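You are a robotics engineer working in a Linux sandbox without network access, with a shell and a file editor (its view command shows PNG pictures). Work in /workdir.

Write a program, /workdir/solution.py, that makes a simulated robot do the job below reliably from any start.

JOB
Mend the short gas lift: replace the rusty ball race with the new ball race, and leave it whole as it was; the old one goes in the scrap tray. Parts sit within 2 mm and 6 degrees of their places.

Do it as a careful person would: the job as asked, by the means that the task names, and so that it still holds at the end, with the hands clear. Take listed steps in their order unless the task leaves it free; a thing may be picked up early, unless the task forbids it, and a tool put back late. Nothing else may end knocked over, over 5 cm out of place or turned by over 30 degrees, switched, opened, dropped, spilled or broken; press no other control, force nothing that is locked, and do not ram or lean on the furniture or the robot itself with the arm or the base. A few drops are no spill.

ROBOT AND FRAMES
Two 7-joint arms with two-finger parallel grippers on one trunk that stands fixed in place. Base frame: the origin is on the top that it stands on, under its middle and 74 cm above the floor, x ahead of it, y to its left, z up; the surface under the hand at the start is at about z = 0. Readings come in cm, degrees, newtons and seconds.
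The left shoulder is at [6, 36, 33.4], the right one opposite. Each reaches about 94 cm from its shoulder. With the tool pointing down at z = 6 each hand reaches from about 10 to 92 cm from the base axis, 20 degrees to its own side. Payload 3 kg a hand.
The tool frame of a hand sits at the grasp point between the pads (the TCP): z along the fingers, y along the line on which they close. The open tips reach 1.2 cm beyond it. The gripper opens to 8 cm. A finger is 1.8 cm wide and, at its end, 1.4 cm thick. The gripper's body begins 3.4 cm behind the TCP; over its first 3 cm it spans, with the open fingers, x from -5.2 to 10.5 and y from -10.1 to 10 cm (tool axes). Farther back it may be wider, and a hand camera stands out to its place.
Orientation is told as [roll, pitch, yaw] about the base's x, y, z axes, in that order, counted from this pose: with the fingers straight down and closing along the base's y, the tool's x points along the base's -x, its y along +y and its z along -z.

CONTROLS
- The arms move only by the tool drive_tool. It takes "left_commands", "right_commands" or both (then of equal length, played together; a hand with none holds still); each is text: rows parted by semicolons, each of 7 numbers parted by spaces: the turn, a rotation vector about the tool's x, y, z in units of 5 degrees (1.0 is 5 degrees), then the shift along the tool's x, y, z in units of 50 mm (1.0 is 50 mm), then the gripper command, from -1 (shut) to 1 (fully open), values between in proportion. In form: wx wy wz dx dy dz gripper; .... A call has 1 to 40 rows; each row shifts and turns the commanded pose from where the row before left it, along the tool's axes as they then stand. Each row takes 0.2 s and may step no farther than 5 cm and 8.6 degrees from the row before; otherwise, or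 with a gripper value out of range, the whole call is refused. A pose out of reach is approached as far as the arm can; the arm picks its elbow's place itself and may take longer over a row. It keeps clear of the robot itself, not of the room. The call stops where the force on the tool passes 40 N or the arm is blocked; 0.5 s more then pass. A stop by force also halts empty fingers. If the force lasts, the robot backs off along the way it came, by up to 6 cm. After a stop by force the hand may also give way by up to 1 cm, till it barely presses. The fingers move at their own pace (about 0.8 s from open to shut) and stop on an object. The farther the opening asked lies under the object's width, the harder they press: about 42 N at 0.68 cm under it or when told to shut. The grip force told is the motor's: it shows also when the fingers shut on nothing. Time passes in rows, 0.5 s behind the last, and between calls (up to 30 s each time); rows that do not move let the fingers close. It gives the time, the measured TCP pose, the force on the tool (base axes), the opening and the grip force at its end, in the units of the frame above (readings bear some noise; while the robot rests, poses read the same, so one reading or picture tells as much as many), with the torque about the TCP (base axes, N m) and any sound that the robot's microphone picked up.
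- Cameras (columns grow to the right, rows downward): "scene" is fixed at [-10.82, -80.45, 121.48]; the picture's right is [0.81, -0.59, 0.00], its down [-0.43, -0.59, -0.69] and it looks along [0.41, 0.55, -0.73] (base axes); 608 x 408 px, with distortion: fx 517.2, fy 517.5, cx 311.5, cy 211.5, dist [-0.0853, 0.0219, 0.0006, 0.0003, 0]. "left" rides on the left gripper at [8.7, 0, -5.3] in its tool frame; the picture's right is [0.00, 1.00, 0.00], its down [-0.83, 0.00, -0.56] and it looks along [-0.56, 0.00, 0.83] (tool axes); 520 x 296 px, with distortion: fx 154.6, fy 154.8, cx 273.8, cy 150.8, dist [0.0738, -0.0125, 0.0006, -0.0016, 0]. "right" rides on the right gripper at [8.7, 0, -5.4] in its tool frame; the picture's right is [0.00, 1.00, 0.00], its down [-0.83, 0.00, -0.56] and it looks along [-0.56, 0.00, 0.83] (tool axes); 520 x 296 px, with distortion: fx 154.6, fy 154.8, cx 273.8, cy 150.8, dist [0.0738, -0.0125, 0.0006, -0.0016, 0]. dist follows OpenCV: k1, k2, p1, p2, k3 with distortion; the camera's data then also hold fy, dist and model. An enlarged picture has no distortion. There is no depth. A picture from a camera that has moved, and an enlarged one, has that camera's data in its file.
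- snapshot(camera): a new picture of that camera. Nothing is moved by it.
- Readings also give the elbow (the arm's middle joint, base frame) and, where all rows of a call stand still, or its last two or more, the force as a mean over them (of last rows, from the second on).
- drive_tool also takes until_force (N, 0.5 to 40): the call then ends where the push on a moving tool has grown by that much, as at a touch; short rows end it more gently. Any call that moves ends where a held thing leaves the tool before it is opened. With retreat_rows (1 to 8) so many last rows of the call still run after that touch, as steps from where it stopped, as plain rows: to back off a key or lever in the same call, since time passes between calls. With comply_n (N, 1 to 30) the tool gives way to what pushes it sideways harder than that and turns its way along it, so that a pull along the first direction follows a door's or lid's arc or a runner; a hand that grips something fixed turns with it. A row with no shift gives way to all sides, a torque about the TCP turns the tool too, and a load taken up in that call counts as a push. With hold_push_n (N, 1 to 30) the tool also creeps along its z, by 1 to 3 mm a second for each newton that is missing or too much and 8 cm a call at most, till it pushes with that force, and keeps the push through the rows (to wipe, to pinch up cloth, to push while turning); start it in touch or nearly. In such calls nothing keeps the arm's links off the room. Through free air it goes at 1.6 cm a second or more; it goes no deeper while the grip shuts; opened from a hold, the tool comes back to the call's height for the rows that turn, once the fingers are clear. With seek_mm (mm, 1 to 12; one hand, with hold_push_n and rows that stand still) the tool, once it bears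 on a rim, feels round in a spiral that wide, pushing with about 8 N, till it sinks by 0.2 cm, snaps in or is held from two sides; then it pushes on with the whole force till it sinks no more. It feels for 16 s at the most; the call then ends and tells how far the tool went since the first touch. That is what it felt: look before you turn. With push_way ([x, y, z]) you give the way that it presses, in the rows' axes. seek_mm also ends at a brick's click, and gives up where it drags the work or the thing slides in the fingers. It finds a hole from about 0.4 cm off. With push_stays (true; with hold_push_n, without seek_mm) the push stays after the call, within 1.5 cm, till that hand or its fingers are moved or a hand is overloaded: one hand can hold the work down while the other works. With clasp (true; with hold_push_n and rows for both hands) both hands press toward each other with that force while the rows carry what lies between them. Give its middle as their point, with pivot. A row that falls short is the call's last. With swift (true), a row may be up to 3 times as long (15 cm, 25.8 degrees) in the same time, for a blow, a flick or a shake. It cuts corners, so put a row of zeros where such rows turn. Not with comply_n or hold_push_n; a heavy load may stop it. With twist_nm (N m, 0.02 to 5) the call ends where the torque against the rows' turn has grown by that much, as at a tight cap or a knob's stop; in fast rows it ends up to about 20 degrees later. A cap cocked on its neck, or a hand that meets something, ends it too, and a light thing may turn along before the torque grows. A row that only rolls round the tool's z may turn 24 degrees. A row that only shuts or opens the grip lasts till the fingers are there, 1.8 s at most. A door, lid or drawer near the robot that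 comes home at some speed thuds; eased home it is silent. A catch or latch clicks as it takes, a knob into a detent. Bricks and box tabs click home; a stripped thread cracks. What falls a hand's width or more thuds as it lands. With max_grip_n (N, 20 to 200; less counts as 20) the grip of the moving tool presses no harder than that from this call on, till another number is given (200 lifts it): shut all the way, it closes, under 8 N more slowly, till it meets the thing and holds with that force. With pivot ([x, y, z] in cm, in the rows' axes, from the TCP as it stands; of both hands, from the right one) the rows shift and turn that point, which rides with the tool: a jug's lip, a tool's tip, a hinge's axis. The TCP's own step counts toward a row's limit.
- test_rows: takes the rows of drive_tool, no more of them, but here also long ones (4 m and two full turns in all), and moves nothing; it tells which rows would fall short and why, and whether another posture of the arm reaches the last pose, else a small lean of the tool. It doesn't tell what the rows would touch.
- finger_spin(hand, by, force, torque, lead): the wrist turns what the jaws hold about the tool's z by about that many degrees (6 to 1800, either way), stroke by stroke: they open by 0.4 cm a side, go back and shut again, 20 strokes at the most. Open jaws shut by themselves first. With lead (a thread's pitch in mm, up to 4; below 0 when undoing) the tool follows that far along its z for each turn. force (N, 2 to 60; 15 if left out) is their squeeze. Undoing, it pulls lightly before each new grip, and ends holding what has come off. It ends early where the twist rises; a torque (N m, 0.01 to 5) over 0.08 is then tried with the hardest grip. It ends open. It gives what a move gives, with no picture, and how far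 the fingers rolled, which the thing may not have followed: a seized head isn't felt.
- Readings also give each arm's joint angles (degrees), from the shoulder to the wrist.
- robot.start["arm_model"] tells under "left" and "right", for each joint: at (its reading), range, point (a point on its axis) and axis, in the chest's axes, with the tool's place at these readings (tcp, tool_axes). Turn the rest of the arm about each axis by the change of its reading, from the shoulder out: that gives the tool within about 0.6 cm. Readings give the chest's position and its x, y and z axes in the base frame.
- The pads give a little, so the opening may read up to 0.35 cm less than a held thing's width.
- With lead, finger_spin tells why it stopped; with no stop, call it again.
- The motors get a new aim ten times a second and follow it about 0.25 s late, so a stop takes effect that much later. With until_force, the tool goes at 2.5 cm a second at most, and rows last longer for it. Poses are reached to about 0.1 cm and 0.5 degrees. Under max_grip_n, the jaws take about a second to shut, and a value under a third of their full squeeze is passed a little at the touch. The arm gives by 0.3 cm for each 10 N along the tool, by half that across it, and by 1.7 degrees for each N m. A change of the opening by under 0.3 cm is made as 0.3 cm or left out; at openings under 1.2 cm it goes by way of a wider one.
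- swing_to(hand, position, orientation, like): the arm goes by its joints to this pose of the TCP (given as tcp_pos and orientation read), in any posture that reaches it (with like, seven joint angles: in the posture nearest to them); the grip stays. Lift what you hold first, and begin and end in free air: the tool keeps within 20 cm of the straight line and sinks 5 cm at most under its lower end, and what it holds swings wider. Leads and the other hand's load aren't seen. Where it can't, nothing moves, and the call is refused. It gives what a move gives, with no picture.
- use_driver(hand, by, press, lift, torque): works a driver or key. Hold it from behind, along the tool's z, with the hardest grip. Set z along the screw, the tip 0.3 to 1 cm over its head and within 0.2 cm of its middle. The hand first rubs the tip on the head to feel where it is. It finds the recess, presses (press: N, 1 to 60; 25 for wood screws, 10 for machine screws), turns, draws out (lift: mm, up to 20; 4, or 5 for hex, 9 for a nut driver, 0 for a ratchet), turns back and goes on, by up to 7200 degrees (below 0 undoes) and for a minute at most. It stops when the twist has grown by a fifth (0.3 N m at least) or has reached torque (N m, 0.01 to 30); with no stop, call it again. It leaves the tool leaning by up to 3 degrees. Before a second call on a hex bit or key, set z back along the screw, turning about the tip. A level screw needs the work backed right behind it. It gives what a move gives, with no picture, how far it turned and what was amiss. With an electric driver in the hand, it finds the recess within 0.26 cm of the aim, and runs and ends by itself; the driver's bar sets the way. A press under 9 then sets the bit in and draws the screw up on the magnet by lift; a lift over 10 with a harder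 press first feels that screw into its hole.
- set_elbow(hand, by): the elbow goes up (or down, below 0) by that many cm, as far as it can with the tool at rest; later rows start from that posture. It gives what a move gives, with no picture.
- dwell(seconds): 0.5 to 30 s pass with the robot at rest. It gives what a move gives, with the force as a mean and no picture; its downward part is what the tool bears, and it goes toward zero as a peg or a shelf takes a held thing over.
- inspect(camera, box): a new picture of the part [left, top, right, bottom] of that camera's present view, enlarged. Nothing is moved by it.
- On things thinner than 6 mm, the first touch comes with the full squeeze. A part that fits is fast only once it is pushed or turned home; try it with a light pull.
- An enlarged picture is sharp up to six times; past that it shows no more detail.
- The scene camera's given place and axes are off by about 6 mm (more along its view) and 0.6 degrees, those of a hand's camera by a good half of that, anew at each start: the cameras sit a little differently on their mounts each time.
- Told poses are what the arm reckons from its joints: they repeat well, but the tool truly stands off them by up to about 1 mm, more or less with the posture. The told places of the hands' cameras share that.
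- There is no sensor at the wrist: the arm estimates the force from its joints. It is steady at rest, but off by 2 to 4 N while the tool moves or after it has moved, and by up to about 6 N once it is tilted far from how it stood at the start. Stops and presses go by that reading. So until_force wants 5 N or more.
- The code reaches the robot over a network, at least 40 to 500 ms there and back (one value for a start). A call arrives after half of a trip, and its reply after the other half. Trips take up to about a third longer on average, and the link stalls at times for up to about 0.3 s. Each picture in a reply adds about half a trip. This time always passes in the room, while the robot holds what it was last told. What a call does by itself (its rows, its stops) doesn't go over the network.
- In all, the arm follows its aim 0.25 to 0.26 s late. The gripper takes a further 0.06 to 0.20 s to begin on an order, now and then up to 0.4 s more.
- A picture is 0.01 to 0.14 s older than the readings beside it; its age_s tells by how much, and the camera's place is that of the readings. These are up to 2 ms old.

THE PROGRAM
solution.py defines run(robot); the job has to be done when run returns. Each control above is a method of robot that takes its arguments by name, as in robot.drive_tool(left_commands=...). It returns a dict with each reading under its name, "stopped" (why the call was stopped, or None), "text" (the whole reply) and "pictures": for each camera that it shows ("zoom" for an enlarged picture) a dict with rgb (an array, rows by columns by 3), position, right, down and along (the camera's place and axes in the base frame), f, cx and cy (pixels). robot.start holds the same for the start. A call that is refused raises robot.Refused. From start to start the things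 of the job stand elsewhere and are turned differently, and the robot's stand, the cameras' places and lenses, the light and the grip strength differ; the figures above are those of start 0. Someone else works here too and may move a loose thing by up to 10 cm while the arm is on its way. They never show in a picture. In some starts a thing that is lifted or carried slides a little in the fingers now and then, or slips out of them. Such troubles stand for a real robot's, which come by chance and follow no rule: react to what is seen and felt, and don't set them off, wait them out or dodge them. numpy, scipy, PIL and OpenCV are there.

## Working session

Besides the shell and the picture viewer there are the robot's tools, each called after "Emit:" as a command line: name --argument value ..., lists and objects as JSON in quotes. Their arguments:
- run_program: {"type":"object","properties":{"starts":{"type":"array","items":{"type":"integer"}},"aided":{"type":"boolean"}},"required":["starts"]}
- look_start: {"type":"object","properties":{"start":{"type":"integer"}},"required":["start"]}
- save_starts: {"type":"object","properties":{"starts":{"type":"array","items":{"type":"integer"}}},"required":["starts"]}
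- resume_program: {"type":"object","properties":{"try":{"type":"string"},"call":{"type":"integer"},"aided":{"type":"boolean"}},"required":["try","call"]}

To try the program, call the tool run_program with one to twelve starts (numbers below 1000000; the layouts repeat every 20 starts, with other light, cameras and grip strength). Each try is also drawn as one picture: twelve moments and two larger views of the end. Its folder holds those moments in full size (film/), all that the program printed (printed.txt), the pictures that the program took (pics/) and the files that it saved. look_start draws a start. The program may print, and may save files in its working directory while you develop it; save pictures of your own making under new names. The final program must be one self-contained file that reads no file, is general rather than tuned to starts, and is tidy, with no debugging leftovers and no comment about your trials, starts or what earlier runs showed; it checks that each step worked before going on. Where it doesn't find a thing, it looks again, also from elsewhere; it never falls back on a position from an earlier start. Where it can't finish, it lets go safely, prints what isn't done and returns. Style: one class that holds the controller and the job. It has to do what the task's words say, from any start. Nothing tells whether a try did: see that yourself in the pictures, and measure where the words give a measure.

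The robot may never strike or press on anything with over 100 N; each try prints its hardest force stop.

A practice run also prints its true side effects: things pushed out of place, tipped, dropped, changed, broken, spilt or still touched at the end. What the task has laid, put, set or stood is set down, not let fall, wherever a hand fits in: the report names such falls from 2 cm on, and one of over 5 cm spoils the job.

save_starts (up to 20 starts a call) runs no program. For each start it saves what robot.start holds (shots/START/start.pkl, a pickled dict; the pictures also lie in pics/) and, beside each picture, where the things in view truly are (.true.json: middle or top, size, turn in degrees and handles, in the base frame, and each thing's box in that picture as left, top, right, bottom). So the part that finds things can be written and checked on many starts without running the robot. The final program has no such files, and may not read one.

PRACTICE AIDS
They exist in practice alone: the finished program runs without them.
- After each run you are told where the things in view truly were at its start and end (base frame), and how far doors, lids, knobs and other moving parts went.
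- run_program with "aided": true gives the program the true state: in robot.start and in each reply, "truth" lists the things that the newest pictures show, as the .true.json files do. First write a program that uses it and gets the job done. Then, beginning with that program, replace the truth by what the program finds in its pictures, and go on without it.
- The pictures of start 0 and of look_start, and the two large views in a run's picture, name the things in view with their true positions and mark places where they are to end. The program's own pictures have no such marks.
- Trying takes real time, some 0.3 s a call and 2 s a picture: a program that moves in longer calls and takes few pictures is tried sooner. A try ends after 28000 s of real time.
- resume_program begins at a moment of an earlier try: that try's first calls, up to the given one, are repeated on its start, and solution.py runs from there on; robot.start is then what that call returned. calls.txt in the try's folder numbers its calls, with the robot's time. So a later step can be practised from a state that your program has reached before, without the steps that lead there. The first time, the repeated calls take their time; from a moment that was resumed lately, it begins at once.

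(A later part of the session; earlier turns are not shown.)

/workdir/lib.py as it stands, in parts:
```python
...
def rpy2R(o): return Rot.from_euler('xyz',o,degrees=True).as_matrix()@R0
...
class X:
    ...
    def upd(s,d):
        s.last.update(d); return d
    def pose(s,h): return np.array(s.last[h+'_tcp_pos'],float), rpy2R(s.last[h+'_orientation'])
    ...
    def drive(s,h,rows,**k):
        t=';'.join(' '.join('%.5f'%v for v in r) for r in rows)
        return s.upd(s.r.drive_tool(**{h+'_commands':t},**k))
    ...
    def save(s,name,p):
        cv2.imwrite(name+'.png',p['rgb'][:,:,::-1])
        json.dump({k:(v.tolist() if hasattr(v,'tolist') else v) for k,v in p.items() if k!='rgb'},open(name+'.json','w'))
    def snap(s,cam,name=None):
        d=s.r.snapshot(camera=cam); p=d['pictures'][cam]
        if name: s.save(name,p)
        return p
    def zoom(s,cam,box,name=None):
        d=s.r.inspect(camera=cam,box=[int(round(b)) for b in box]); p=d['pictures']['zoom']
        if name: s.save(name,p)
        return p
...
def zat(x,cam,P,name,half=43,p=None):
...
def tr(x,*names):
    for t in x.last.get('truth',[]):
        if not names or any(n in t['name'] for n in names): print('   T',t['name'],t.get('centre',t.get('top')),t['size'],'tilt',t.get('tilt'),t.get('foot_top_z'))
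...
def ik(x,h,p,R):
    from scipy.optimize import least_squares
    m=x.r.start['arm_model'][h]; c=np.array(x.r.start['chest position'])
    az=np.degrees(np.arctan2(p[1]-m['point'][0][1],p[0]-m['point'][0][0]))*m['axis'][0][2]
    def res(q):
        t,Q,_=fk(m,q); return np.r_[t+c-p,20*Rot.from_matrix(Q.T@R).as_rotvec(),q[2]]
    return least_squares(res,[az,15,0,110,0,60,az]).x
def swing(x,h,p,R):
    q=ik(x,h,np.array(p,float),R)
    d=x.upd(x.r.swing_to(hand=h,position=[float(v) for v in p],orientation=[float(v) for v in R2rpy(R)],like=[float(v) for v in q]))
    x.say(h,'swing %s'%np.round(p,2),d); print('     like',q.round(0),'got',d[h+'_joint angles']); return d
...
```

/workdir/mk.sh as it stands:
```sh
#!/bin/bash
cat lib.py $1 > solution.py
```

```bash
cd /workdir; R=$(ls -d runs/* | tail -1); cut -c1-190 $R/printed.txt | grep -v '^left_\|^right\|^chest'
```

```text
t=1.9 right swing [ 32 -62  42] -> [31.97, -62.03, 41.96] [0.1, -0.1, 0.1] F [0.1, 2.6, 2.4] M [-0.17, 0.07, -0.02] w 7.99 0.0 E [-1.69, -27.81, 64.11] stop  []
     like [-45. -35.   0. 139.  -0.  76. -45.] got [-46.0, -34.8, 0.7, 139.0, 0.6, 75.8, -45.6]
t=4.4 left swing [ 32 -22  32] -> [32.13, -21.99, 32.05] [0.1, 0.0, 0.1] F [1.3, 0.2, 2.3] M [-0.05, 0.08, 0.0] w 7.99 0.1 E [13.02, 21.0, 61.61] stop  []
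     like [66. 16.  0. 99. -0. 65. 66.] got [63.6, 15.8, 2.4, 99.3, -0.7, 65.0, 66.3]
    dwell [32.1, -21.94, 31.97] [0.1, 0.0, 0.1]
    dwell [32.1, -21.94, 31.97] [0.1, 0.0, 0.1]
t=9.5 step [0, 0, 0] 3 0 moved [-0.07 -0.06  0.  ] at [32.03, -22.0, 31.97] [0.1, 0.0, 0.1] [0.9, 0.0, 1.9] None
t=12.5 left swing [48 22 28] -> [47.99, 21.98, 28.0] [0.0, -0.1, 0.0] F [1.2, 0.2, 1.0] M [0.07, 0.05, 0.05] w 7.99 0.1 E [6.2, 35.91, 66.11] stop  []
     like [ 18. -14.  -0. 143.  -0.  52.  18.] got [18.4, -14.2, 0.0, 142.6, -0.1, 51.5, 18.5]
    dwell [47.99, 21.98, 28.0] [0.0, -0.1, 0.0]
    dwell [47.99, 21.98, 28.0] [0.0, -0.1, 0.0]
t=16.8 step [0, 0, 0] 3 0 moved [0. 0. 0.] at [47.99, 21.98, 28.0] [0.0, -0.1, 0.0] [1.1, 0.2, 1.1] None
t=19.8 left swing [ 32 -22  32] -> [32.05, -21.98, 32.04] [0.1, -0.1, 0.0] F [0.8, 0.3, 0.4] M [0.1, 0.08, 0.0] w 7.99 0.1 E [12.89, 21.0, 61.6] stop  []
     like [66. 16.  0. 99. -0. 65. 66.] got [64.3, 15.7, 1.7, 99.4, -0.7, 64.9, 66.2]
    dwell [32.05, -21.98, 32.02] [0.1, -0.1, 0.0]
    dwell [32.05, -21.98, 32.03] [0.1, -0.1, 0.0]
t=24.8 step [0, 0, 0] 3 0 moved [0. 0. 0.] at [32.05, -21.98, 32.03] [0.1, -0.1, 0.0] [0.7, 0.4, 0.4] None
t=26.9 left swing [35  0 28] -> [35.03, 0.07, 28.06] [-0.1, -0.1, 0.1] F [0.7, 0.4, 1.2] M [-0.04, -0.05, 0.14] w 7.99 0.0 E [7.18, 34.3, 66.0] stop  []
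     like [ 51. -11.   0. 139.  -0.  52.  51.] got [50.1, -11.0, 1.0, 139.2, 0.2, 51.7, 51.0]
    dwell [35.0, -0.0, 28.04] [0.1, -0.1, 0.0]
    dwell [35.0, -0.0, 28.05] [0.1, -0.1, 0.0]
t=31.2 step [0, 0, 0] 3 0 moved [0. 0. 0.] at [35.0, -0.0, 28.05] [0.1, -0.1, 0.0] [0.7, 0.5, 1.1] None
t=33.3 left swing [24 -9 28] -> [24.02, -8.96, 28.01] [0.1, -0.1, 0.0] F [1.1, -0.4, 1.0] M [0.02, 0.16, 0.0] w 7.99 0.0 E [7.39, 32.0, 65.8] stop  []
     like [ 68.  -7.  -0. 135.  -0.  52.  68.] got [65.2, -7.1, 3.0, 135.0, 0.3, 52.1, 68.0]
    dwell [24.02, -8.96, 28.0] [0.1, -0.1, 0.0]
    dwell [24.02, -8.96, 28.0] [0.1, -0.1, 0.0]
t=38.3 step [0, 0, 0] 3 0 moved [0. 0. 0.] at [24.02, -8.96, 28.0] [0.1, -0.1, 0.0] [0.9, -0.4, 1.1] None
t=40.3 left swing [ 32 -22  32] -> [32.01, -22.01, 31.99] [0.1, -0.1, 0.0] F [0.6, 0.0, -0.1] M [0.08, 0.0, -0.02] w 7.99 0.0 E [13.09, 21.01, 61.59] stop  []
     like [66. 16.  0. 99. -0. 65. 66.] got [63.1, 15.8, 3.1, 99.4, -1.1, 64.9, 66.6]
    dwell [32.0, -22.01, 31.99] [0.1, -0.1, 0.0]
    dwell [32.01, -22.01, 32.0] [0.1, -0.1, 0.0]
t=44.6 step [0, 0, 0] 3 0 moved [0. 0. 0.] at [32.01, -22.01, 32.0] [0.1, -0.1, 0.0] [0.3, 0.6, -0.1] None
time: 43.2
t=45.5 step [0.03, 0, 0] 1 0 moved [0. 0. 0.] at [32.01, -22.01, 32.0] [0.1, -0.1, 0.0] [0.3, 0.7, -0.1] None
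t=46.4 step [0.03, 0, 0] 1 0 moved [0. 0. 0.] at [32.01, -22.01, 32.0] [0.1, -0.1, 0.0] [0.3, 0.6, -0.1] None
t=47.4 step [0.03, 0, 0] 1 0 moved [0.14 0.02 0.01] at [32.15, -21.99, 32.01] [0.1, -0.1, 0.0] [0.4, 0.3, 0.8] None
t=48.3 step [-0.03, 0, 0] 1 0 moved [-0.09 -0.04  0.  ] at [32.06, -22.03, 32.01] [0.1, -0.1, 0.0] [0.1, 0.0, 1.1] None
t=49.2 step [-0.03, 0, 0] 1 0 moved [0. 0. 0.] at [32.06, -22.03, 32.01] [0.1, -0.1, 0.0] [0.1, 0.0, 1.0] None
t=50.1 step [-0.03, 0, 0] 1 0 moved [0. 0. 0.] at [32.06, -22.03, 32.01] [0.1, -0.1, 0.0] [0.0, 0.0, 1.0] None
t=51.1 step [0.1, 0, 0] 1 0 moved [0.01 0.   0.  ] at [32.07, -22.03, 32.01] [0.1, -0.1, 0.0] [0.1, 0.0, 1.0] None
t=52.0 step [-0.1, 0, 0] 1 0 moved [0. 0. 0.] at [32.07, -22.03, 32.01] [0.1, -0.1, 0.0] [0.1, 0.1, 1.0] None
t=52.9 step [0, 0.03, 0] 1 0 moved [-0.09  0.08  0.01] at [31.98, -21.95, 32.02] [0.1, -0.1, 0.0] [-0.1, -0.9, 0.6] None
t=53.9 step [0, 0.03, 0] 1 0 moved [ 0.    0.01 -0.02] at [31.98, -21.94, 32.0] [0.1, -0.1, 0.0] [-0.2, -0.9, 0.5] None
t=54.8 step [0, 0.03, 0] 1 0 moved [0.   0.   0.01] at [31.98, -21.94, 32.01] [0.1, -0.1, 0.0] [-0.3, -0.9, 0.5] None
t=55.7 step [0, -0.03, 0] 1 0 moved [ 0.    0.   -0.01] at [31.98, -21.94, 32.0] [0.1, -0.1, 0.0] [-0.2, -0.9, 0.5] None
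t=56.7 step [0, -0.03, 0] 1 0 moved [0.01 0.   0.  ] at [31.99, -21.94, 32.0] [0.1, -0.1, 0.0] [-0.2, -0.9, 0.5] None
t=57.6 step [0, -0.03, 0] 1 0 moved [-0.01  0.    0.  ] at [31.98, -21.94, 32.0] [0.1, -0.1, 0.0] [-0.2, -1.0, 0.5] None
t=58.5 step [0, 0.1, 0] 1 0 moved [0. 0. 0.] at [31.98, -21.94, 32.0] [0.1, -0.1, 0.0] [-0.1, -0.9, 0.5] None
t=59.5 step [0, -0.1, 0] 1 0 moved [0.   0.   0.01] at [31.98, -21.94, 32.01] [0.1, -0.1, 0.0] [-0.2, -1.0, 0.4] None
t=60.4 step [0, 0, 0.03] 1 0 moved [0. 0. 0.] at [31.98, -21.94, 32.01] [0.1, -0.1, 0.0] [-0.1, -1.0, 0.5] None
t=61.3 step [0, 0, 0.03] 1 0 moved [ 0.    0.   -0.01] at [31.98, -21.94, 32.0] [0.1, -0.1, 0.0] [-0.2, -0.9, 0.5] None
t=62.2 step [0, 0, 0.03] 1 0 moved [ 0.01 -0.01  0.12] at [31.99, -21.95, 32.12] [0.1, -0.1, 0.0] [-0.3, 0.1, 0.9] None
t=63.2 step [0, 0, -0.03] 1 0 moved [ 0.   -0.01 -0.01] at [31.99, -21.96, 32.11] [0.1, -0.1, 0.0] [-0.2, 0.1, 0.8] None
t=64.1 step [0, 0, -0.03] 1 0 moved [-0.01  0.01 -0.12] at [31.98, -21.95, 31.99] [0.1, -0.1, 0.0] [0.8, -0.1, 1.0] None
t=65.0 step [0, 0, -0.03] 1 0 moved [0.   0.   0.01] at [31.98, -21.95, 32.0] [0.1, -0.1, 0.0] [0.8, -0.2, 1.0] None
t=66.0 step [0, 0, 0.1] 1 0 moved [ 0.   -0.01  0.11] at [31.98, -21.96, 32.11] [0.1, -0.1, 0.0] [0.7, -0.2, 1.2] None
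t=66.9 step [0, 0, -0.1] 1 0 moved [ 0.01 -0.01 -0.11] at [31.99, -21.97, 32.0] [0.1, -0.1, 0.0] [1.1, -0.7, 1.3] None
t=67.8 step [0, 0, -3] 1 0 moved [ 0.    0.   -2.95] at [31.99, -21.97, 29.05] [0.1, -0.1, 0.0] [0.3, -0.1, 0.9] None
t=68.8 step [0, 0, 0] 1 0 moved [-0.01  0.    0.  ] at [31.98, -21.97, 29.05] [0.1, -0.1, 0.0] [0.3, 0.0, 0.7] None
t=70.1 step [0, 0, 0] 3 0 moved [0. 0. 0.] at [31.98, -21.97, 29.05] [0.1, -0.1, 0.0] [0.4, 0.0, 0.7] None
t=72.4 step [0, 0, 3] 6 2 moved [0.02 0.   2.95] at [32.0, -21.97, 32.0] [0.1, -0.1, 0.0] [0.7, 0.8, -0.2] None
t=74.8 step [0, 0, -3] 6 2 moved [-0.02  0.01 -3.02] at [31.98, -21.96, 28.98] [0.1, -0.1, 0.0] [0.2, 0.5, 1.3] None
t=78.5 step [0, 0, 3] 15 0 moved [ 0.03 -0.03  3.08] at [32.01, -21.99, 32.06] [0.1, -0.1, 0.0] [1.5, 0.7, 0.1] None
t=82.2 step [0, 0, -3] 15 0 moved [ 0.02 -0.03 -3.08] at [32.03, -22.02, 28.98] [0.1, -0.1, 0.0] [0.8, 0.1, 1.4] None
t=83.3 step [0, 0, -0.3] 2 0 moved [ 0.    0.05 -0.35] at [32.03, -21.97, 28.63] [0.1, -0.1, 0.0] [2.0, 0.3, 1.4] None
t=84.5 step [0, 0, -0.3] 2 0 moved [ 0.02 -0.03 -0.24] at [32.05, -22.0, 28.39] [0.1, -0.1, 0.0] [2.4, -0.3, 1.2] None
t=85.6 step [0, 0, -0.3] 2 0 moved [-0.01 -0.02 -0.28] at [32.04, -22.02, 28.11] [0.1, -0.1, 0.0] [0.8, 0.4, 1.4] None
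t=86.7 step [0, 0, -0.3] 2 0 moved [-0.01  0.   -0.3 ] at [32.03, -22.02, 27.81] [0.1, -0.1, 0.0] [1.7, -0.2, 1.4] None
t=87.9 step [0, 0, -0.3] 2 0 moved [ 0.03  0.02 -0.37] at [32.06, -22.0, 27.44] [0.1, -0.1, 0.0] [0.5, -1.3, 2.0] None
t=89.0 step [0, 0, -0.3] 2 0 moved [ 0.   -0.01 -0.23] at [32.06, -22.01, 27.21] [0.1, -0.1, 0.0] [0.5, -0.2, 1.1] None
t=90.1 step [0, 0, -0.3] 2 0 moved [-0.12  0.   -0.35] at [31.94, -22.01, 26.86] [0.1, -0.1, 0.0] [1.7, 0.0, 0.7] None
t=91.2 step [0, 0, -0.3] 2 0 moved [ 0.04  0.   -0.23] at [31.98, -22.01, 26.63] [0.1, -0.1, 0.0] [1.3, 1.1, 0.8] None
t=94.3 left swing [48 22 28] -> [47.91, 21.9, 27.97] [0.0, -0.1, 0.0] F [0.8, 0.7, 0.0] M [-0.06, 0.25, 0.09] w 7.99 0.1 E [6.11, 35.79, 66.1] stop  []
     like [ 18. -14.  -0. 143.  -0.  52.  18.] got [17.8, -14.3, 0.8, 142.7, 0.2, 51.5, 18.5]
t=96.7 step [0, 0, -20] 5 0 moved [  0.06   0.13 -19.94] at [47.97, 22.03, 8.03] [0.0, -0.1, 0.0] [1.2, -1.2, 1.8] None
[17.2, 13.0, 1.1, 148.1, -0.9, 18.9, 19.2]
t=98.1 step [0, 0, 0] 3 0 moved [ 0.   -0.01  0.  ] at [47.97, 22.02, 8.03] [0.0, -0.1, 0.0] [1.2, -1.2, 1.8] None
t=99.4 step [0, 0, -1] 2 1 moved [ 0.    0.01 -1.01] at [47.97, 22.03, 7.02] [0.0, -0.1, 0.0] [0.9, 0.1, 1.1] None
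t=100.7 step [0, 0, -1] 2 1 moved [-0.02  0.   -1.  ] at [47.95, 22.03, 6.02] [0.0, -0.1, 0.0] [0.3, 1.2, 0.5] None
t=102.1 step [0, 0, -1] 2 1 moved [-0.04  0.04 -1.  ] at [47.91, 22.07, 5.02] [0.0, -0.1, 0.0] [0.7, -0.2, 1.3] None
t=103.4 step [0, 0, -1] 2 1 moved [ 0.05 -0.02 -1.02] at [47.96, 22.05, 4.0] [0.1, -0.1, 0.0] [0.8, 1.1, 0.6] None
t=105.3 step [0, 0, 24] 6 0 moved [3.000e-02 1.000e-02 2.403e+01] at [47.99, 22.06, 28.03] [0.0, -0.1, 0.0] [0.5, 0.9, -0.5] None
[16.5, -14.4, 1.8, 142.7, 0.5, 51.5, 18.0]
```

```bash
cd /workdir; cat > a1.py <<'EOF'
D=rpy2R([0,0,0]); H='left'; TIP=1.2
class Lost(Exception): pass
class A(X):
    def __init__(s,r):
        super().__init__(r); s.aim=s.pose(H)[0]; s.k=0; s.log=[]
    def T(s,name,near=None):
        c=[t for t in s.last['truth'] if t['name']==name]
        if near is not None: c.sort(key=lambda t:np.linalg.norm(np.array(t['centre'])-near))
        return c[0] if c else None
    def rep(s,m,d):
        L=s.last; hd=[l for l in d['text'].split('\n') if l.startswith('heard')]
        print('t=%.1f'%L['time'],m,L[H+'_tcp_pos'],L[H+'_orientation'],'F',L[H+'_wrist_force'],'w',L[H+'_grip_width'],L[H+'_grip_force'],(d.get('stopped') or '')[:170],*hd)
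    def sw(s,p):
        p=np.array(p,float); q=ik(s,H,p,D)
        d=s.upd(s.r.swing_to(hand=H,position=p.tolist(),orientation=[0,0,0],like=q.tolist())); s.aim=p if not d['stopped'] else s.pose(H)[0]
        s.rep('swing %s'%p.round(2),d); return d
    def mv(s,p,step=3.0,still=0,w=None,**k):
        if w is not None: s.g[H]=w/4-1
        p=np.array(p,float); v=p-s.aim; n=max(1,int(np.ceil(np.linalg.norm(v)/step)))
        d=s.drive(H,[[0,0,0]+list(D.T@v/5/n)+[s.g[H]]]*n+[[0]*6+[s.g[H]]]*still,**k)
        s.aim=p if not d['stopped'] else s.pose(H)[0]
        s.rep('move %s'%p.round(2),d); return d
    def z(s,z,**k): return s.mv([s.aim[0],s.aim[1],z],**k)
    def gr(s,w): return s.mv(s.aim,w=w)
    def pic(s,name,P=None,half=43):
        s.k+=1; nm='%02d_%s'%(s.k,name)
        p=s.snap(H) if P is None else zat(s,H,P,None,half)
        p=dict(p,tcp=s.last[H+'_tcp_pos'],ori=s.last[H+'_orientation'],w=s.last[H+'_grip_width'],truth=s.last['truth']); s.save(nm,p)
    def held(s,name,tag):
        t=s.T(name,s.pose(H)[0]); c=np.array(t['centre'])-s.pose(H)[0] if t else None
        print('   HELD',tag,name,None if c is None else c.round(2),t and t['tilt'],'w',s.last[H+'_grip_width'])
        if s.last[H+'_grip_width']<1.5:
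            s.r.dwell(seconds=2); s.pic('lost'); tr(s); raise Lost(name)
        return c
    def pick(s,name,c,r,h,tips,clear,tag):
        top=c[2]+h
        s.mv([c[0],c[1],max(top+2.0,clear-1.5)+TIP],w=2*r+1.2,still=1); s.pic(tag+'_pre',[c[0],c[1],top],55)
        t=s.T(name,np.array(c)); print('   SEEN',t and (t['centre'],t['tilt']))
        if t and np.linalg.norm(np.array(t['centre'][:2])-c[:2])>0.15: c=np.r_[t['centre'][:2],c[2]]; print('   MOVED'); s.mv([c[0],c[1],s.aim[2]])
        s.z(tips+TIP+0.6,step=1.5); s.z(tips+TIP,step=0.3,still=1); s.pic(tag+'_low',[c[0],c[1],top],55)
        s.gr(0); s.held(name,'gripped')
        if 'cap' in name: s.z(s.aim[2]+1.3,step=0.3)
        s.z(clear+TIP+(tips-c[2]),step=1.0); s.held(name,'lifted'); s.pic(tag+'_held',s.pose(H)[0]+[0,0,-0.8],55)
    def park(s,name,xy,z,r,tag,tall=0):
        s.z(27+TIP+tall); s.held(name,'up'); s.sw([xy[0],xy[1],s.aim[2]]); s.held(name,'swung')
        s.z(z+TIP+tall+1.5,step=4); s.held(name,'down')
        s.z(z+TIP+tall-0.6,step=0.3,until_force=5); s.gr(2*r+1.2); s.z(s.aim[2]+4); s.pic(tag+'_parked',[xy[0],xy[1],z+tall],55)
        print('   PARKED',s.T(name,s.pose(H)[0])); s.z(27+TIP,step=4)
    def fit(s,name,L,bottom,r,h,tag,tall=0):
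        s.z(27+TIP+tall); s.held(name,'up'); s.sw([L[0],L[1],s.aim[2]]); s.held(name,'swung')
        s.z(23.6+TIP+tall,step=2,still=1); c=s.held(name,'hover'); s.pic(tag+'_hover',s.pose(H)[0]+[0,0,-1.8],60)
        off=c[2]-h/2
        if tall: s.z(22.3+0.9-h-off+0.3,step=1.5)
        for i in range(5):
            d=s.z(bottom-off-0.4,step=0.3,until_force=6+2*i)
            if s.pose(H)[0][2]+off<bottom+0.25: break
            print('   STALL')
        if 'cap' in name:
            s.z(s.aim[2]-0.9,step=0.1,until_force=30); s.held(name,'pressed')
        s.gr(2*r+1.2); s.z(24.3+TIP); s.pic(tag+'_fitted',[L[0],L[1],bottom+h],55); print('   FITTED',s.T(name,np.array([L[0],L[1],bottom+h/2]))); s.z(27+TIP)
def run(robot):
    s=A(robot)
    L=np.array(s.T('outer tube')['centre']); y0=L[1]
    swing(s,'right',[28,-68,45],D)
    s.sw([40,y0+20,40]); s.pic('over')
    t=s.pose(H)[0]
    s.pic('fo1',t+[0,4.6,0]); s.pic('fo2',t+[0,-4.6,0]); s.gr(0); s.pic('fs',t); s.gr(4)
    s.sw([30,y0+14,32]); s.pic('over2')
    P={'cap':[46,y0+38],'end':[51,y0+38],'nyl':[56,y0+38],'thr':[41,y0+38],'tube':[50,y0+53],'tube2':[59,y0+53]}
    def on(z): return np.array([L[0],L[1],z])
    def above(xy): s.sw([xy[0],xy[1],27+TIP])
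    try:
        above(L)
        s.pick('retaining cap',on(21.3),1.2,1.5,21.45,23.6,'cap'); s.park('retaining cap',P['cap'],0,1.2,'cap'); above(L)
        s.pick('end washer',on(20.8),1.4,0.4,20.88,23.6,'end'); s.park('end washer',P['end'],0,1.4,'end'); above(L)
        s.pick('nylon washer',on(20.5),1.7,0.3,20.53,23.6,'nyl'); s.park('nylon washer',P['nyl'],0,1.7,'nyl'); above(L)
        s.pick('outer tube',on(10.5),2.5,10,18.4,23.6,'tube'); s.pic('stack_under',on(20)); s.park('outer tube',P['tube'],0,2.5,'tube',7.9); above(L)
        s.pic('stack',on(20)); print('   THRUST',[(t['centre'],t['tilt']) for t in s.last['truth'] if t['name']=='thrust washer'])
        stayed=abs(s.T('thrust washer',on(20.05))['centre'][2]-20.05)<0.2
        if stayed: s.pick('thrust washer',on(19.9),1.25,0.3,19.96,23.6,'thr'); s.park('thrust washer',P['thr'],0,1.25,'thr'); above(L)
        s.pick('rusty ball race',on(19.4),1.25,0.5,19.52,23.6,'old')
        tray=s.T('lift scrap')['top']; s.z(27+TIP); s.sw([tray[0],tray[1],s.aim[2]]); s.z(14); s.pic('tray'); print('   TRAY',tray,s.T('lift scrap'))
        s.park('rusty ball race',s.T('lift scrap')['top'][:2],1.3,1.25,'old')
        c=np.array([24,y0+13,1.7]); above(c); print('   NEW',s.T('new ball race'))
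        s.pick('new ball race',c,1.25,0.5,1.6,4,'new'); s.fit('new ball race',L,19.4,1.25,0.5,'new')
        tube=P['tube']
        if not stayed:
            above(tube); s.pick('outer tube',np.r_[tube,0],2.5,10,7.9,2,'tubeb'); s.mv(np.r_[P['tube2'],s.aim[2]]); s.z(7.9+TIP+0.8); s.z(7.9+TIP-0.6,step=0.3,until_force=5); s.gr(6.5); s.z(27+TIP)
            P['thr']=tube; tube=P['tube2']
        above(P['thr']); print('   THRUST',[(t['centre'],t['tilt']) for t in s.last['truth'] if t['name']=='thrust washer'])
        c=s.T('thrust washer',np.r_[P['thr'],0])['centre']
        if c[2]>1: raise Lost('thrust not out')
        s.pick('thrust washer',np.r_[c[:2],0],1.25,0.3,0.04,3,'thrb'); s.fit('thrust washer',L,19.9,1.25,0.3,'thr')
        above(tube); s.pick('outer tube',np.r_[tube,0],2.5,10,7.9,2,'tubec'); s.fit('outer tube',L,10.5,2.5,10,'tube',7.9)
        for nm,k,r,h,b,tp in (('nylon washer','nyl',1.7,0.3,20.5,0.04),('end washer','end',1.4,0.4,20.8,0.04),('retaining cap','cap',1.2,1.5,21.25,0.2)):
            above(P[k]); s.pick(nm,np.r_[P[k],0],r,h,tp,3,k+'b'); s.fit(nm,L,b,r,h,k)
    except Lost as e:
        print('LOST',e); s.z(s.aim[2]+5); s.pic('lost2'); return
    s.sw([38,y0+10,38]); s.pic('end'); print('DONE')
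EOF
./mk.sh a1.py
```

```text
(no output)
```

Emit:
run_program --starts '[0,1]' --aided true

```text
start 0: the program crashed; ended at 113 s after 82 calls; force stops 0; side effects: none; picture: runs/009_start0/film.png
truly, at the start (base frame, cm): new ball race middle [24.0, -9.0, 2.0], turned -90.0 degrees; outer tube middle [32.0, -22.0, 15.5], turned -90.0 degrees; nylon washer middle [32.0, -22.0, 20.6], turned -90.0 degrees; end washer middle [32.0, -22.0, 21.0], turned -90.0 degrees; retaining cap middle [32.0, -22.0, 22.0], turned -90.0 degrees; lift scrap top [35.0, 0.0, 1.3], turned -90.0 degrees; gas lift leaflet middle [60.6, -16.2, 13.3], turned -87.0 degrees
truly, at the end (base frame, cm): rubber bumper middle [32.0, -22.0, 18.5], turned -90.0 degrees; thrust washer middle [32.0, -22.0, 19.2], turned -90.0 degrees; new ball race middle [24.0, -9.0, 2.0], turned -90.0 degrees; thrust washer middle [32.0, -22.0, 20.0], turned -87.0 degrees; outer tube middle [50.0, 31.0, 5.0], turned -90.0 degrees; nylon washer middle [56.1, 15.8, 0.2], turned -90.0 degrees; end washer middle [51.1, 15.9, 0.2], turned -90.0 degrees; retaining cap middle [46.1, 15.9, 0.8], turned -90.0 degrees; rusty ball race middle [32.0, -22.0, 19.6], turned -90.0 degrees; lift scrap top [35.0, 0.0, 1.3], turned -90.0 degrees; clamped gas spring middle [32.0, -22.0, 11.6], turned -90.0 degrees; gas lift kit board middle [32.0, -22.0, 1.3], turned -90.0 degrees; gas lift leaflet middle [60.6, -16.2, 13.3], turned -87.0 degrees; scrap tray middle [35.0, 0.0, 2.2], turned -90.0 degrees
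9 swing [ 32.  -22.   28.2] [31.98, -22.07, 28.21] [0.2, 0.0, 0.1] F [0.5, 0.2, -0.4] w 4.55 0.1 
t=87.3 move [ 32.  -22.   23.7] [32.02, -21.96, 23.68] [0.1, 0.0, 0.1] F [0.7, 0.6, 1.6] w 6.14 0.0 
   SEEN ([32.0, -22.0, 15.5], 0)
t=89.0 move [ 32.  -22.   20.2] [32.04, -21.99, 20.23] [0.1, 0.0, 0.1] F [1.2, 0.5, 1.0] w 6.14 0.0 
t=90.5 move [ 32.  -22.   19.6] [32.03, -21.97, 19.61] [0.1, 0.0, 0.1] F [1.5, 0.1, 0.8] w 6.14 0.1 
t=92.7 move [ 32.  -22.   19.6] [32.03, -21.99, 19.62] [0.1, 0.0, 0.1] F [1.4, -0.1, 0.9] w 4.77 42.3 
   HELD gripped outer tube [-0.03 -0.01 -4.12] 0 w 4.77
t=96.2 move [ 32.  -22.   32.7] [32.02, -21.98, 32.75] [0.1, 0.1, 0.1] F [1.1, -0.1, -1.4] w 4.77 41.9 
   HELD lifted outer tube [-0.02 -0.02 -4.15] 0 w 4.77
t=98.1 move [ 32.  -22.   36.1] [32.01, -21.95, 36.15] [0.1, 0.1, 0.1] F [0.7, 0.2, -2.1] w 4.77 41.9 
   HELD up outer tube [-0.01 -0.05 -4.15] 0 w 4.77
t=100.8 swing [50.  31.  36.1] [49.97, 31.04, 36.08] [0.0, 0.1, 0.1] F [0.4, -0.8, -2.3] w 4.77 42.1 
   HELD swung outer tube [ 0.03 -0.04 -4.18] 0 w 4.77
t=103.0 move [50.  31.  10.6] [50.01, 30.99, 10.56] [0.0, 0.0, 0.1] F [0.8, 0.7, -1.6] w 4.77 42.1 
   HELD down outer tube [ 0.09 -0.09 -4.16] 0 w 4.77
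t=105.0 move [50.  31.   8.5] [49.99, 31.02, 9.17] [0.0, 0.1, 0.1] F [1.3, 0.7, -1.5] w 4.77 42.7 stopped in row 6 (left hand): the force on the tool changed by as much as was asked; the commanded pose now lies on the row's line, as far along as the tool got
t=106.3 move [49.99 31.02  9.17] [49.99, 31.01, 9.17] [0.0, 0.1, 0.1] F [1.3, 0.7, 0.3] w 6.18 0.0 
t=107.5 move [49.99 31.02 13.17] [49.97, 30.99, 13.19] [0.0, 0.0, 0.1] F [1.1, -0.3, 1.0] w 6.18 0.1 
   PARKED {'name': 'outer tube', 'centre': [50.0, 31.0, 5.0], 'size': [5.0, 5.0, 10.0], 'yaw': -90.0, 'tilt': 0, 'foot_top_z': [0.0, 10.0]}
t=109.3 move [49.99 31.02 28.2 ] [49.97, 30.99, 28.29] [0.0, 0.0, 0.2] F [0.8, 1.2, 0.6] w 6.18 0.0 
t=112.1 swing [ 32.  -22.   28.2] [31.96, -22.03, 28.17] [0.1, 0.0, 0.1] F [1.4, 1.3, 1.6] w 6.18 0.1 
   THRUST []
Traceback (most recent call last):
  File "solution.py", line 184, in run
    stayed=abs(s.T('thrust washer',on(20.05))['centre'][2]-20.05)<0.2
               ~~~~~~~~~~~~~~~~~~~~~~~~~~~~~~^^^^^^^^^^
TypeError: 'NoneType' object is not subscriptable

start 1: the program crashed; ended at 113 s after 82 calls; force stops 0; side effects: none; picture: runs/009_start1/film.png
truly, at the start (base frame, cm): new ball race middle [24.0, -9.0, 2.0], turned -90.0 degrees; outer tube middle [32.0, -22.0, 15.5], turned -90.0 degrees; nylon washer middle [32.0, -22.0, 20.6], turned -90.0 degrees; end washer middle [32.0, -22.0, 21.0], turned -90.0 degrees; retaining cap middle [32.0, -22.0, 22.0], turned -90.0 degrees; lift scrap top [35.0, 0.0, 1.3], turned -90.0 degrees; gas lift leaflet middle [59.5, -26.7, 13.3], turned -86.0 degrees; scrap tray middle [35.0, 0.0, 2.2], turned -90.0 degrees
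truly, at the end (base frame, cm): rubber bumper middle [32.0, -22.0, 18.5], turned -90.0 degrees; thrust washer middle [32.0, -22.0, 19.2], turned -90.0 degrees; new ball race middle [24.0, -9.0, 2.0], turned -90.0 degrees; thrust washer middle [32.0, -22.0, 20.0], turned -91.0 degrees; outer tube middle [49.9, 31.1, 5.0], turned -94.0 degrees; nylon washer middle [56.0, 15.9, 0.2], turned -91.0 degrees; end washer middle [51.1, 16.0, 0.2], turned -99.0 degrees; retaining cap middle [46.0, 16.0, 0.8], turned -102.0 degrees; rusty ball race middle [32.0, -22.0, 19.6], turned -90.0 degrees; lift scrap top [35.0, 0.0, 1.3], turned -90.0 degrees; clamped gas spring middle [32.0, -22.0, 11.6], turned -90.0 degrees; gas lift kit board middle [32.0, -22.0, 1.3], turned -90.0 degrees; gas lift leaflet middle [59.5, -26.7, 13.3], turned -86.0 degrees; scrap tray middle [35.0, 0.0, 2.2], turned -90.0 degrees
-22.   28.2] [32.07, -21.99, 28.22] [0.1, 0.0, 0.1] F [-1.0, -0.8, -0.4] w 4.56 0.1 
t=87.6 move [ 32.  -22.   23.7] [32.0, -22.01, 23.74] [0.1, 0.0, 0.1] F [-0.7, -1.9, 1.8] w 6.15 0.1 
   SEEN ([32.0, -22.0, 15.5], 0)
t=89.4 move [ 32.  -22.   20.2] [31.99, -22.0, 20.24] [0.0, 0.0, 0.1] F [-0.4, -0.9, 1.6] w 6.15 0.0 
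t=91.0 move [ 32.  -22.   19.6] [31.99, -21.99, 19.59] [0.1, 0.0, 0.1] F [-0.7, -0.9, 0.7] w 6.15 0.1 
t=93.0 move [ 32.  -22.   19.6] [31.99, -22.01, 19.62] [0.0, 0.0, 0.1] F [-0.7, -0.5, 1.0] w 4.79 38.8 
   HELD gripped outer tube [ 0.01  0.01 -4.12] 0 w 4.79
t=96.5 move [ 32.  -22.   32.7] [32.03, -21.97, 32.75] [0.0, 0.0, 0.1] F [0.4, -1.3, -3.4] w 4.79 39.0 
   HELD lifted outer tube [ 0.07 -0.03 -4.15] 0 w 4.79
t=98.5 move [ 32.  -22.   36.1] [32.06, -22.0, 36.18] [0.0, 0.0, 0.1] F [0.7, -2.5, -2.5] w 4.79 39.1 
   HELD up outer tube [ 0.04  0.   -4.18] 0 w 4.79
t=101.2 swing [50.  31.  36.1] [49.98, 31.03, 36.14] [0.0, 0.0, 0.1] F [-0.6, -1.8, -1.7] w 4.76 38.7 
   HELD swung outer tube [-0.08  0.07 -4.14] 0 w 4.76
t=103.4 move [50.  31.  10.6] [50.01, 31.01, 10.64] [0.0, 0.0, 0.1] F [-1.3, -1.2, 0.2] w 4.76 38.8 
   HELD down outer tube [-0.11 -0.01 -4.14] 0 w 4.76
t=105.5 move [50.  31.   8.5] [50.01, 30.99, 9.17] [-0.1, 0.1, 0.0] F [0.0, -1.5, -1.2] w 4.76 38.5 stopped in row 7 (left hand): the force on the tool changed by as much as was asked; the commanded pose now lies on the row's line, as far along as the tool got
t=106.7 move [50.01 30.99  9.17] [50.04, 31.0, 9.16] [0.0, 0.0, 0.1] F [0.0, -0.8, 1.2] w 6.15 0.0 
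t=107.9 move [50.01 30.99 13.17] [50.02, 30.99, 13.19] [0.0, 0.0, 0.1] F [-0.3, -1.9, -1.0] w 6.15 0.0 
   PARKED {'name': 'outer tube', 'centre': [49.9, 31.1, 5.0], 'size': [5.0, 5.0, 10.0], 'yaw': -94.0, 'tilt': 0, 'foot_top_z': [0.0, 10.0]}
t=109.9 move [50.01 30.99 28.2 ] [49.97, 31.01, 28.2] [0.0, 0.0, 0.1] F [0.0, -0.5, 0.2] w 6.15 0.1 
t=112.7 swing [ 32.  -22.   28.2] [31.97, -22.06, 28.21] [0.1, 0.0, 0.1] F [-0.4, -0.1, 1.5] w 6.15 0.0 
   THRUST []
Traceback (most recent call last):
  File "solution.py", line 184, in run
    stayed=abs(s.T('thrust washer',on(20.05))['centre'][2]-20.05)<0.2
               ~~~~~~~~~~~~~~~~~~~~~~~~~~~~~~^^^^^^^^^^
TypeError: 'NoneType' object is not subscriptable
```

```bash
cd /workdir; python3 - <<'EOF'
s=open('lib.py').read()
s=s.replace("d=s.r.snapshot(camera=cam); p=","d=s.upd(s.r.snapshot(camera=cam)); p=").replace("d=s.r.inspect(camera=cam,box=[int(round(b)) for b in box]); p=","d=s.upd(s.r.inspect(camera=cam,box=[int(round(b)) for b in box])); p=")
open('lib.py','w').write(s)
s=open('a1.py').read()
s=s.replace("""        s.aim=p if not d['stopped'] else s.pose(H)[0]
        s.rep('move""","""        if not d['stopped']: s.aim=p
        elif "row's line" in d['stopped']: u=v/np.linalg.norm(v); s.aim=s.aim+u*((s.pose(H)[0]-s.aim)@u)
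        else: s.aim=s.pose(H)[0]
        s.rep('move""")
s=s.replace("(d.get('stopped') or '')[:170]","(d.get('stopped') or '').replace('the force on the tool changed by as much as was asked; the commanded pose now lies on the row\\'s line, as far along as the tool got','TOUCH')[:170]")
s=s.replace("""'w',s.last[H+'_grip_width'])
        if""","""'w',s.last[H+'_grip_width'],'thr',[t['centre'][2] for t in s.last['truth'] if t['name']=='thrust washer'])
        if""")
s=s.replace("s.sw([38,y0+10,38]); s.pic('end'); print('DONE')","s.sw([38,y0+10,38]); s.pic('end'); print('DONE'+'\\n'*2600)")
open('a1.py','w').write(s)
EOF
grep -h 'HELD.*tube' runs/009_start0/printed.txt | head -3; ./mk.sh a1.py
```

```text
   HELD gripped outer tube [-0.03 -0.01 -4.12] 0 w 4.77
   HELD lifted outer tube [-0.02 -0.02 -4.15] 0 w 4.77
   HELD up outer tube [-0.01 -0.05 -4.15] 0 w 4.77
```

Emit:
run_program --starts '[0,1,14]' --aided true

```text
start 0: the program ran to its end; ended at 325 s after 234 calls; force stops 0; side effects: none; picture: runs/010_start0/film.png
truly, at the start (base frame, cm): new ball race middle [24.0, -9.0, 2.0], turned -90.0 degrees; outer tube middle [32.0, -22.0, 15.5], turned -90.0 degrees; nylon washer middle [32.0, -22.0, 20.6], turned -90.0 degrees; end washer middle [32.0, -22.0, 21.0], turned -90.0 degrees; retaining cap middle [32.0, -22.0, 22.0], turned -90.0 degrees; lift scrap top [35.0, 0.0, 1.3], turned -90.0 degrees; gas lift leaflet middle [60.6, -16.2, 13.3], turned -87.0 degrees
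truly, at the end (base frame, cm): outer tube middle [32.0, -22.1, 15.5], turned -90.0 degrees; nylon washer middle [32.0, -22.0, 20.6], turned -90.0 degrees; end washer middle [32.0, -22.0, 21.0], turned -90.0 degrees; retaining cap middle [32.0, -22.0, 22.2], turned -90.0 degrees; rusty ball race middle [35.0, -0.1, 1.6], turned -90.0 degrees; lift scrap top [35.0, 0.0, 1.3], turned -90.0 degrees; clamped gas spring middle [32.0, -22.0, 11.6], turned -90.0 degrees; gas lift leaflet middle [60.6, -16.2, 13.3], turned -87.0 degrees; scrap tray middle [35.0, 0.0, 2.2], turned -90.0 degrees; gas lift kit board middle [32.0, -22.0, 1.3], turned -90.0 degrees

start 1: the program ran to its end; ended at 240 s after 170 calls; force stops 0; side effects: none; picture: runs/010_start1/film.png
truly, at the start (base frame, cm): new ball race middle [24.0, -9.0, 2.0], turned -90.0 degrees; outer tube middle [32.0, -22.0, 15.5], turned -90.0 degrees; nylon washer middle [32.0, -22.0, 20.6], turned -90.0 degrees; end washer middle [32.0, -22.0, 21.0], turned -90.0 degrees; retaining cap middle [32.0, -22.0, 22.0], turned -90.0 degrees; lift scrap top [35.0, 0.0, 1.3], turned -90.0 degrees; gas lift leaflet middle [59.5, -26.7, 13.3], turned -86.0 degrees; scrap tray middle [35.0, 0.0, 2.2], turned -90.0 degrees
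truly, at the end (base frame, cm): rubber bumper middle [32.0, -22.0, 18.5], turned -90.0 degrees; thrust washer middle [32.0, -22.0, 19.2], turned -90.0 degrees; new ball race middle [32.0, -22.0, 19.6], turned -90.0 degrees; thrust washer middle [32.0, -22.0, 20.0], turned -88.0 degrees; outer tube middle [40.8, -16.2, 3.4], turned -9.0 degrees; nylon washer middle [56.0, 16.0, 0.2], turned -111.0 degrees; end washer middle [51.0, 16.0, 0.2], turned -99.0 degrees; retaining cap middle [46.0, 16.1, 0.8], turned -90.0 degrees; rusty ball race middle [35.0, 0.0, 1.6], turned -90.0 degrees; lift scrap top [35.0, 0.0, 1.3], turned -90.0 degrees; gas lift leaflet middle [60.0, -26.9, 13.3], turned -87.0 degrees; scrap tray middle [35.0, 0.0, 2.2], turned -90.0 degrees; clamped gas spring middle [32.0, -22.0, 11.6], turned -90.0 degrees
, 'yaw': -88.0, 'tilt': 0, 'foot_top_z': [19.9, 20.2]}
t=217.6 move [ 32.  -22.   28.2] [31.98, -21.97, 28.16] [0.0, 0.0, 0.0] F [-0.1, -2.0, 0.0] w 3.67 0.0 
t=220.9 swing [50.  31.  28.2] [50.01, 30.92, 28.17] [0.0, 0.0, 0.0] F [-2.0, -1.2, 1.4] w 3.67 0.1 
t=223.7 move [50.  31.  13.2] [50.04, 31.03, 13.22] [0.0, 0.0, 0.0] F [0.6, -1.5, 1.3] w 6.15 0.1 
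   SEEN ([50.1, 31.0, 5.0], 0)
t=225.4 move [50.  31.   9.7] [50.03, 31.04, 9.71] [0.0, 0.0, 0.0] F [-2.1, -0.6, 0.5] w 6.15 0.1 
t=226.8 move [50.  31.   9.1] [49.97, 31.05, 9.08] [0.0, 0.0, 0.0] F [-0.3, -1.1, 1.6] w 6.15 0.2 
t=228.8 move [50.  31.   9.1] [49.98, 31.05, 9.09] [0.0, 0.0, 0.0] F [-0.2, -1.0, 1.5] w 4.79 38.6 
   HELD gripped outer tube [ 0.12 -0.05 -4.09] 0 w 4.79 thr [20.0]
t=230.2 move [50.  31.  11.1] [50.0, 31.02, 11.12] [0.0, 0.0, 0.0] F [-1.7, -1.7, -1.4] w 4.79 38.4 
   HELD lifted outer tube [ 0.1  -0.02 -4.12] 0 w 4.79 thr [20.0]
t=233.1 move [50.  31.  36.1] [49.95, 30.98, 36.11] [0.0, 0.1, 0.0] F [0.5, -2.0, -2.1] w 4.79 38.8 
   HELD up outer tube [ 0.05  0.02 -4.11] 0 w 4.79 thr [20.0]
t=235.3 swing [ 32.  -22.   36.1] [44.27, -8.08, 37.33] [0.3, 0.3, 0.0] F [-2.7, -2.0, 0.8] w 0.0 0.1 stopped (left hand): the held thing left the tool; the commanded pose is now the measured one heard: thud
   HELD swung outer tube [ -0.67  -8.72 -33.93] 90 w 0.0 thr [20.0]
   T rubber bumper [32.0, -22.0, 18.5] [2.2, 2.2, 1.2] tilt 0 [17.9, 19.1]
   T thrust washer [32.0, -22.0, 19.2] [2.5, 2.5, 0.3] tilt 0 [19.1, 19.4]
   T new ball race [32.0, -22.0, 19.6] [2.5, 2.5, 0.5] tilt 0 [19.4, 19.9]
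   T thrust washer [32.0, -22.0, 20.0] [2.5, 2.5, 0.3] tilt 0 [19.9, 20.2]
   T outer tube [40.8, -16.2, 3.4] [5.0, 5.0, 10.0] tilt 90 [0.2, 6.6]
   T nylon washer [56.0, 16.0, 0.2] [3.4, 3.4, 0.3] tilt 0 [0.0, 0.3]
   T end washer [51.0, 16.0, 0.2] [2.8, 2.8, 0.4] tilt 0 [0.0, 0.4]
   T retaining cap [46.0, 16.1, 0.8] [2.4, 2.4, 1.5] tilt 0 [0.0, 1.5]
   T rusty ball race [35.0, 0.0, 1.6] [2.5, 2.5, 0.5] tilt 0 [1.3, 1.8]
   T lift scrap [35.0, 0.0, 1.3] [11.4, 8.4] tilt None None
   T scrap tray [35.0, 0.0, 2.2] [12.0, 9.0, 2.5] tilt 0 [0.9, 3.4]
   T gas lift leaflet [60.0, -26.9, 13.3] [42.0, 19.3, 26.5] tilt 0 [0.0, 26.5]
   T clamped gas spring [32.0, -22.0, 11.6] [12.0, 12.0, 21.4] tilt 0 [0.9, 22.3]
   T gas lift kit board [32.0, -22.0, 1.3] [62.0, 28.0, 2.5] tilt 0 [0.0, 2.5]
LOST outer tube
t=239.6 move [44.27 -8.08 42.33] [44.55, -7.78, 42.38] [0.5, 0.1, 0.3] F [0.4, -1.1, 1.5] w 0.0 29.1

start 14: the program crashed; ended at 165 s after 135 calls; force stops 0; side effects: none; picture: runs/010_start14/film.png
truly, at the start (base frame, cm): new ball race middle [24.0, 1.0, 2.0], turned -90.0 degrees; outer tube middle [32.0, -12.0, 15.5], turned -90.0 degrees; nylon washer middle [32.0, -12.0, 20.6], turned -90.0 degrees; end washer middle [32.0, -12.0, 21.0], turned -90.0 degrees; retaining cap middle [32.0, -12.0, 22.0], turned -90.0 degrees; lift scrap top [32.9, 4.1, 1.3], turned -98.0 degrees; gas lift leaflet middle [60.1, -16.7, 13.3], turned -92.0 degrees; clamped gas spring middle [32.0, -12.0, 11.6], turned -90.0 degrees
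truly, at the end (base frame, cm): rubber bumper middle [32.0, -12.0, 18.5], turned -90.0 degrees; new ball race middle [32.0, -12.0, 19.7], turned -90.0 degrees; thrust washer middle [49.8, 41.1, 0.2], turned -89.0 degrees; outer tube middle [58.9, 41.1, 5.0], turned -90.0 degrees; nylon washer middle [55.9, 26.1, 0.2], turned -90.0 degrees; end washer middle [50.9, 26.1, 0.2], turned -90.0 degrees; retaining cap middle [45.9, 26.1, 0.8], turned -90.0 degrees; rusty ball race middle [32.9, 4.1, 1.6], turned -90.0 degrees; lift scrap top [32.9, 4.1, 1.3], turned -98.0 degrees
LD hover new ball race [-0.05  0.06 -0.76] 0 w 2.4 thr []
t=141.4 move [ 32.   -12.    20.01] [32.02, -12.09, 20.64] [0.0, 0.2, 0.0] F [2.4, -0.3, 2.9] w 2.4 32.2 stopped in row 16 (left hand): TOUCH
t=142.5 move [ 32.   -12.    20.64] [32.02, -12.09, 20.62] [0.0, 0.2, 0.0] F [2.6, -0.5, 2.1] w 3.72 0.1 
t=143.5 move [ 32.  -12.   25.5] [31.98, -12.03, 25.52] [-0.1, 0.1, 0.0] F [0.2, -0.6, -0.4] w 3.72 0.1 
   FITTED {'name': 'new ball race', 'centre': [32.0, -12.0, 19.7], 'size': [2.5, 2.5, 0.5], 'yaw': -90.0, 'tilt': 0, 'foot_top_z': [19.4, 19.9]}
t=144.5 move [ 32.  -12.   28.2] [32.04, -12.03, 28.2] [-0.1, 0.1, 0.0] F [1.8, 0.5, -1.7] w 3.72 0.1 
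t=147.2 swing [50.  41.  28.2] [50.0, 41.02, 28.16] [0.1, 0.0, 0.1] F [0.8, -1.9, -0.7] w 3.72 0.0 
t=149.1 move [50.  41.  13.2] [50.04, 40.98, 13.18] [0.1, 0.0, 0.1] F [-0.7, -0.6, 1.5] w 6.21 0.2 
   SEEN ([49.9, 41.1, 5.0], 0)
t=150.5 move [50.  41.   9.7] [50.04, 40.96, 9.64] [0.1, 0.1, 0.1] F [-1.4, -0.6, 0.1] w 6.21 0.0 
t=151.7 move [50.  41.   9.1] [50.0, 40.97, 9.05] [0.1, 0.1, 0.1] F [0.5, -1.0, 2.2] w 6.21 0.0 
t=153.7 move [50.  41.   9.1] [50.0, 40.98, 9.06] [0.0, 0.0, 0.1] F [0.6, -0.6, 2.3] w 4.77 32.3 
   HELD gripped outer tube [-0.1   0.02 -4.06] 0 w 4.77 thr []
t=155.0 move [50.  41.  11.1] [50.0, 40.95, 11.05] [0.1, 0.0, 0.1] F [0.9, 0.4, -2.6] w 4.8 31.7 
   HELD lifted outer tube [-0.1   0.05 -4.05] 0 w 4.8 thr []
t=157.2 move [59.  41.  11.1] [59.0, 40.99, 11.08] [0.1, 0.0, 0.1] F [-0.7, 1.7, -3.3] w 4.8 32.0 
t=158.0 move [59.  41.   9.9] [58.93, 41.04, 9.96] [0.1, 0.0, 0.1] F [-0.1, 0.0, -0.8] w 4.8 32.5 
t=159.7 move [59.  41.   8.5] [58.96, 41.04, 9.02] [0.1, 0.1, 0.1] F [0.6, 0.3, -0.6] w 4.8 32.0 stopped in row 5 (left hand): TOUCH
t=160.8 move [59.   41.    9.02] [58.96, 41.04, 9.03] [0.1, 0.0, 0.1] F [1.1, 0.5, -0.1] w 6.51 0.0 
t=163.5 move [59.  41.  28.2] [58.98, 41.03, 28.2] [0.1, 0.0, 0.1] F [0.3, 1.4, -1.8] w 6.51 0.0 
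t=164.8 swing [50.  41.  28.2] [50.0, 40.99, 28.19] [0.1, -0.1, 0.1] F [1.5, -1.0, 0.0] w 6.51 0.0 
   THRUST []
Traceback (most recent call last):
  File "solution.py", line 198, in run
    c=s.T('thrust washer',np.r_[P['thr'],0])['centre']
      ~~~~~~~~~~~~~~~~~~~~~~~~~~~~~~~~~~~~~~^^^^^^^^^^
TypeError: 'NoneType' object is not subscriptable
```

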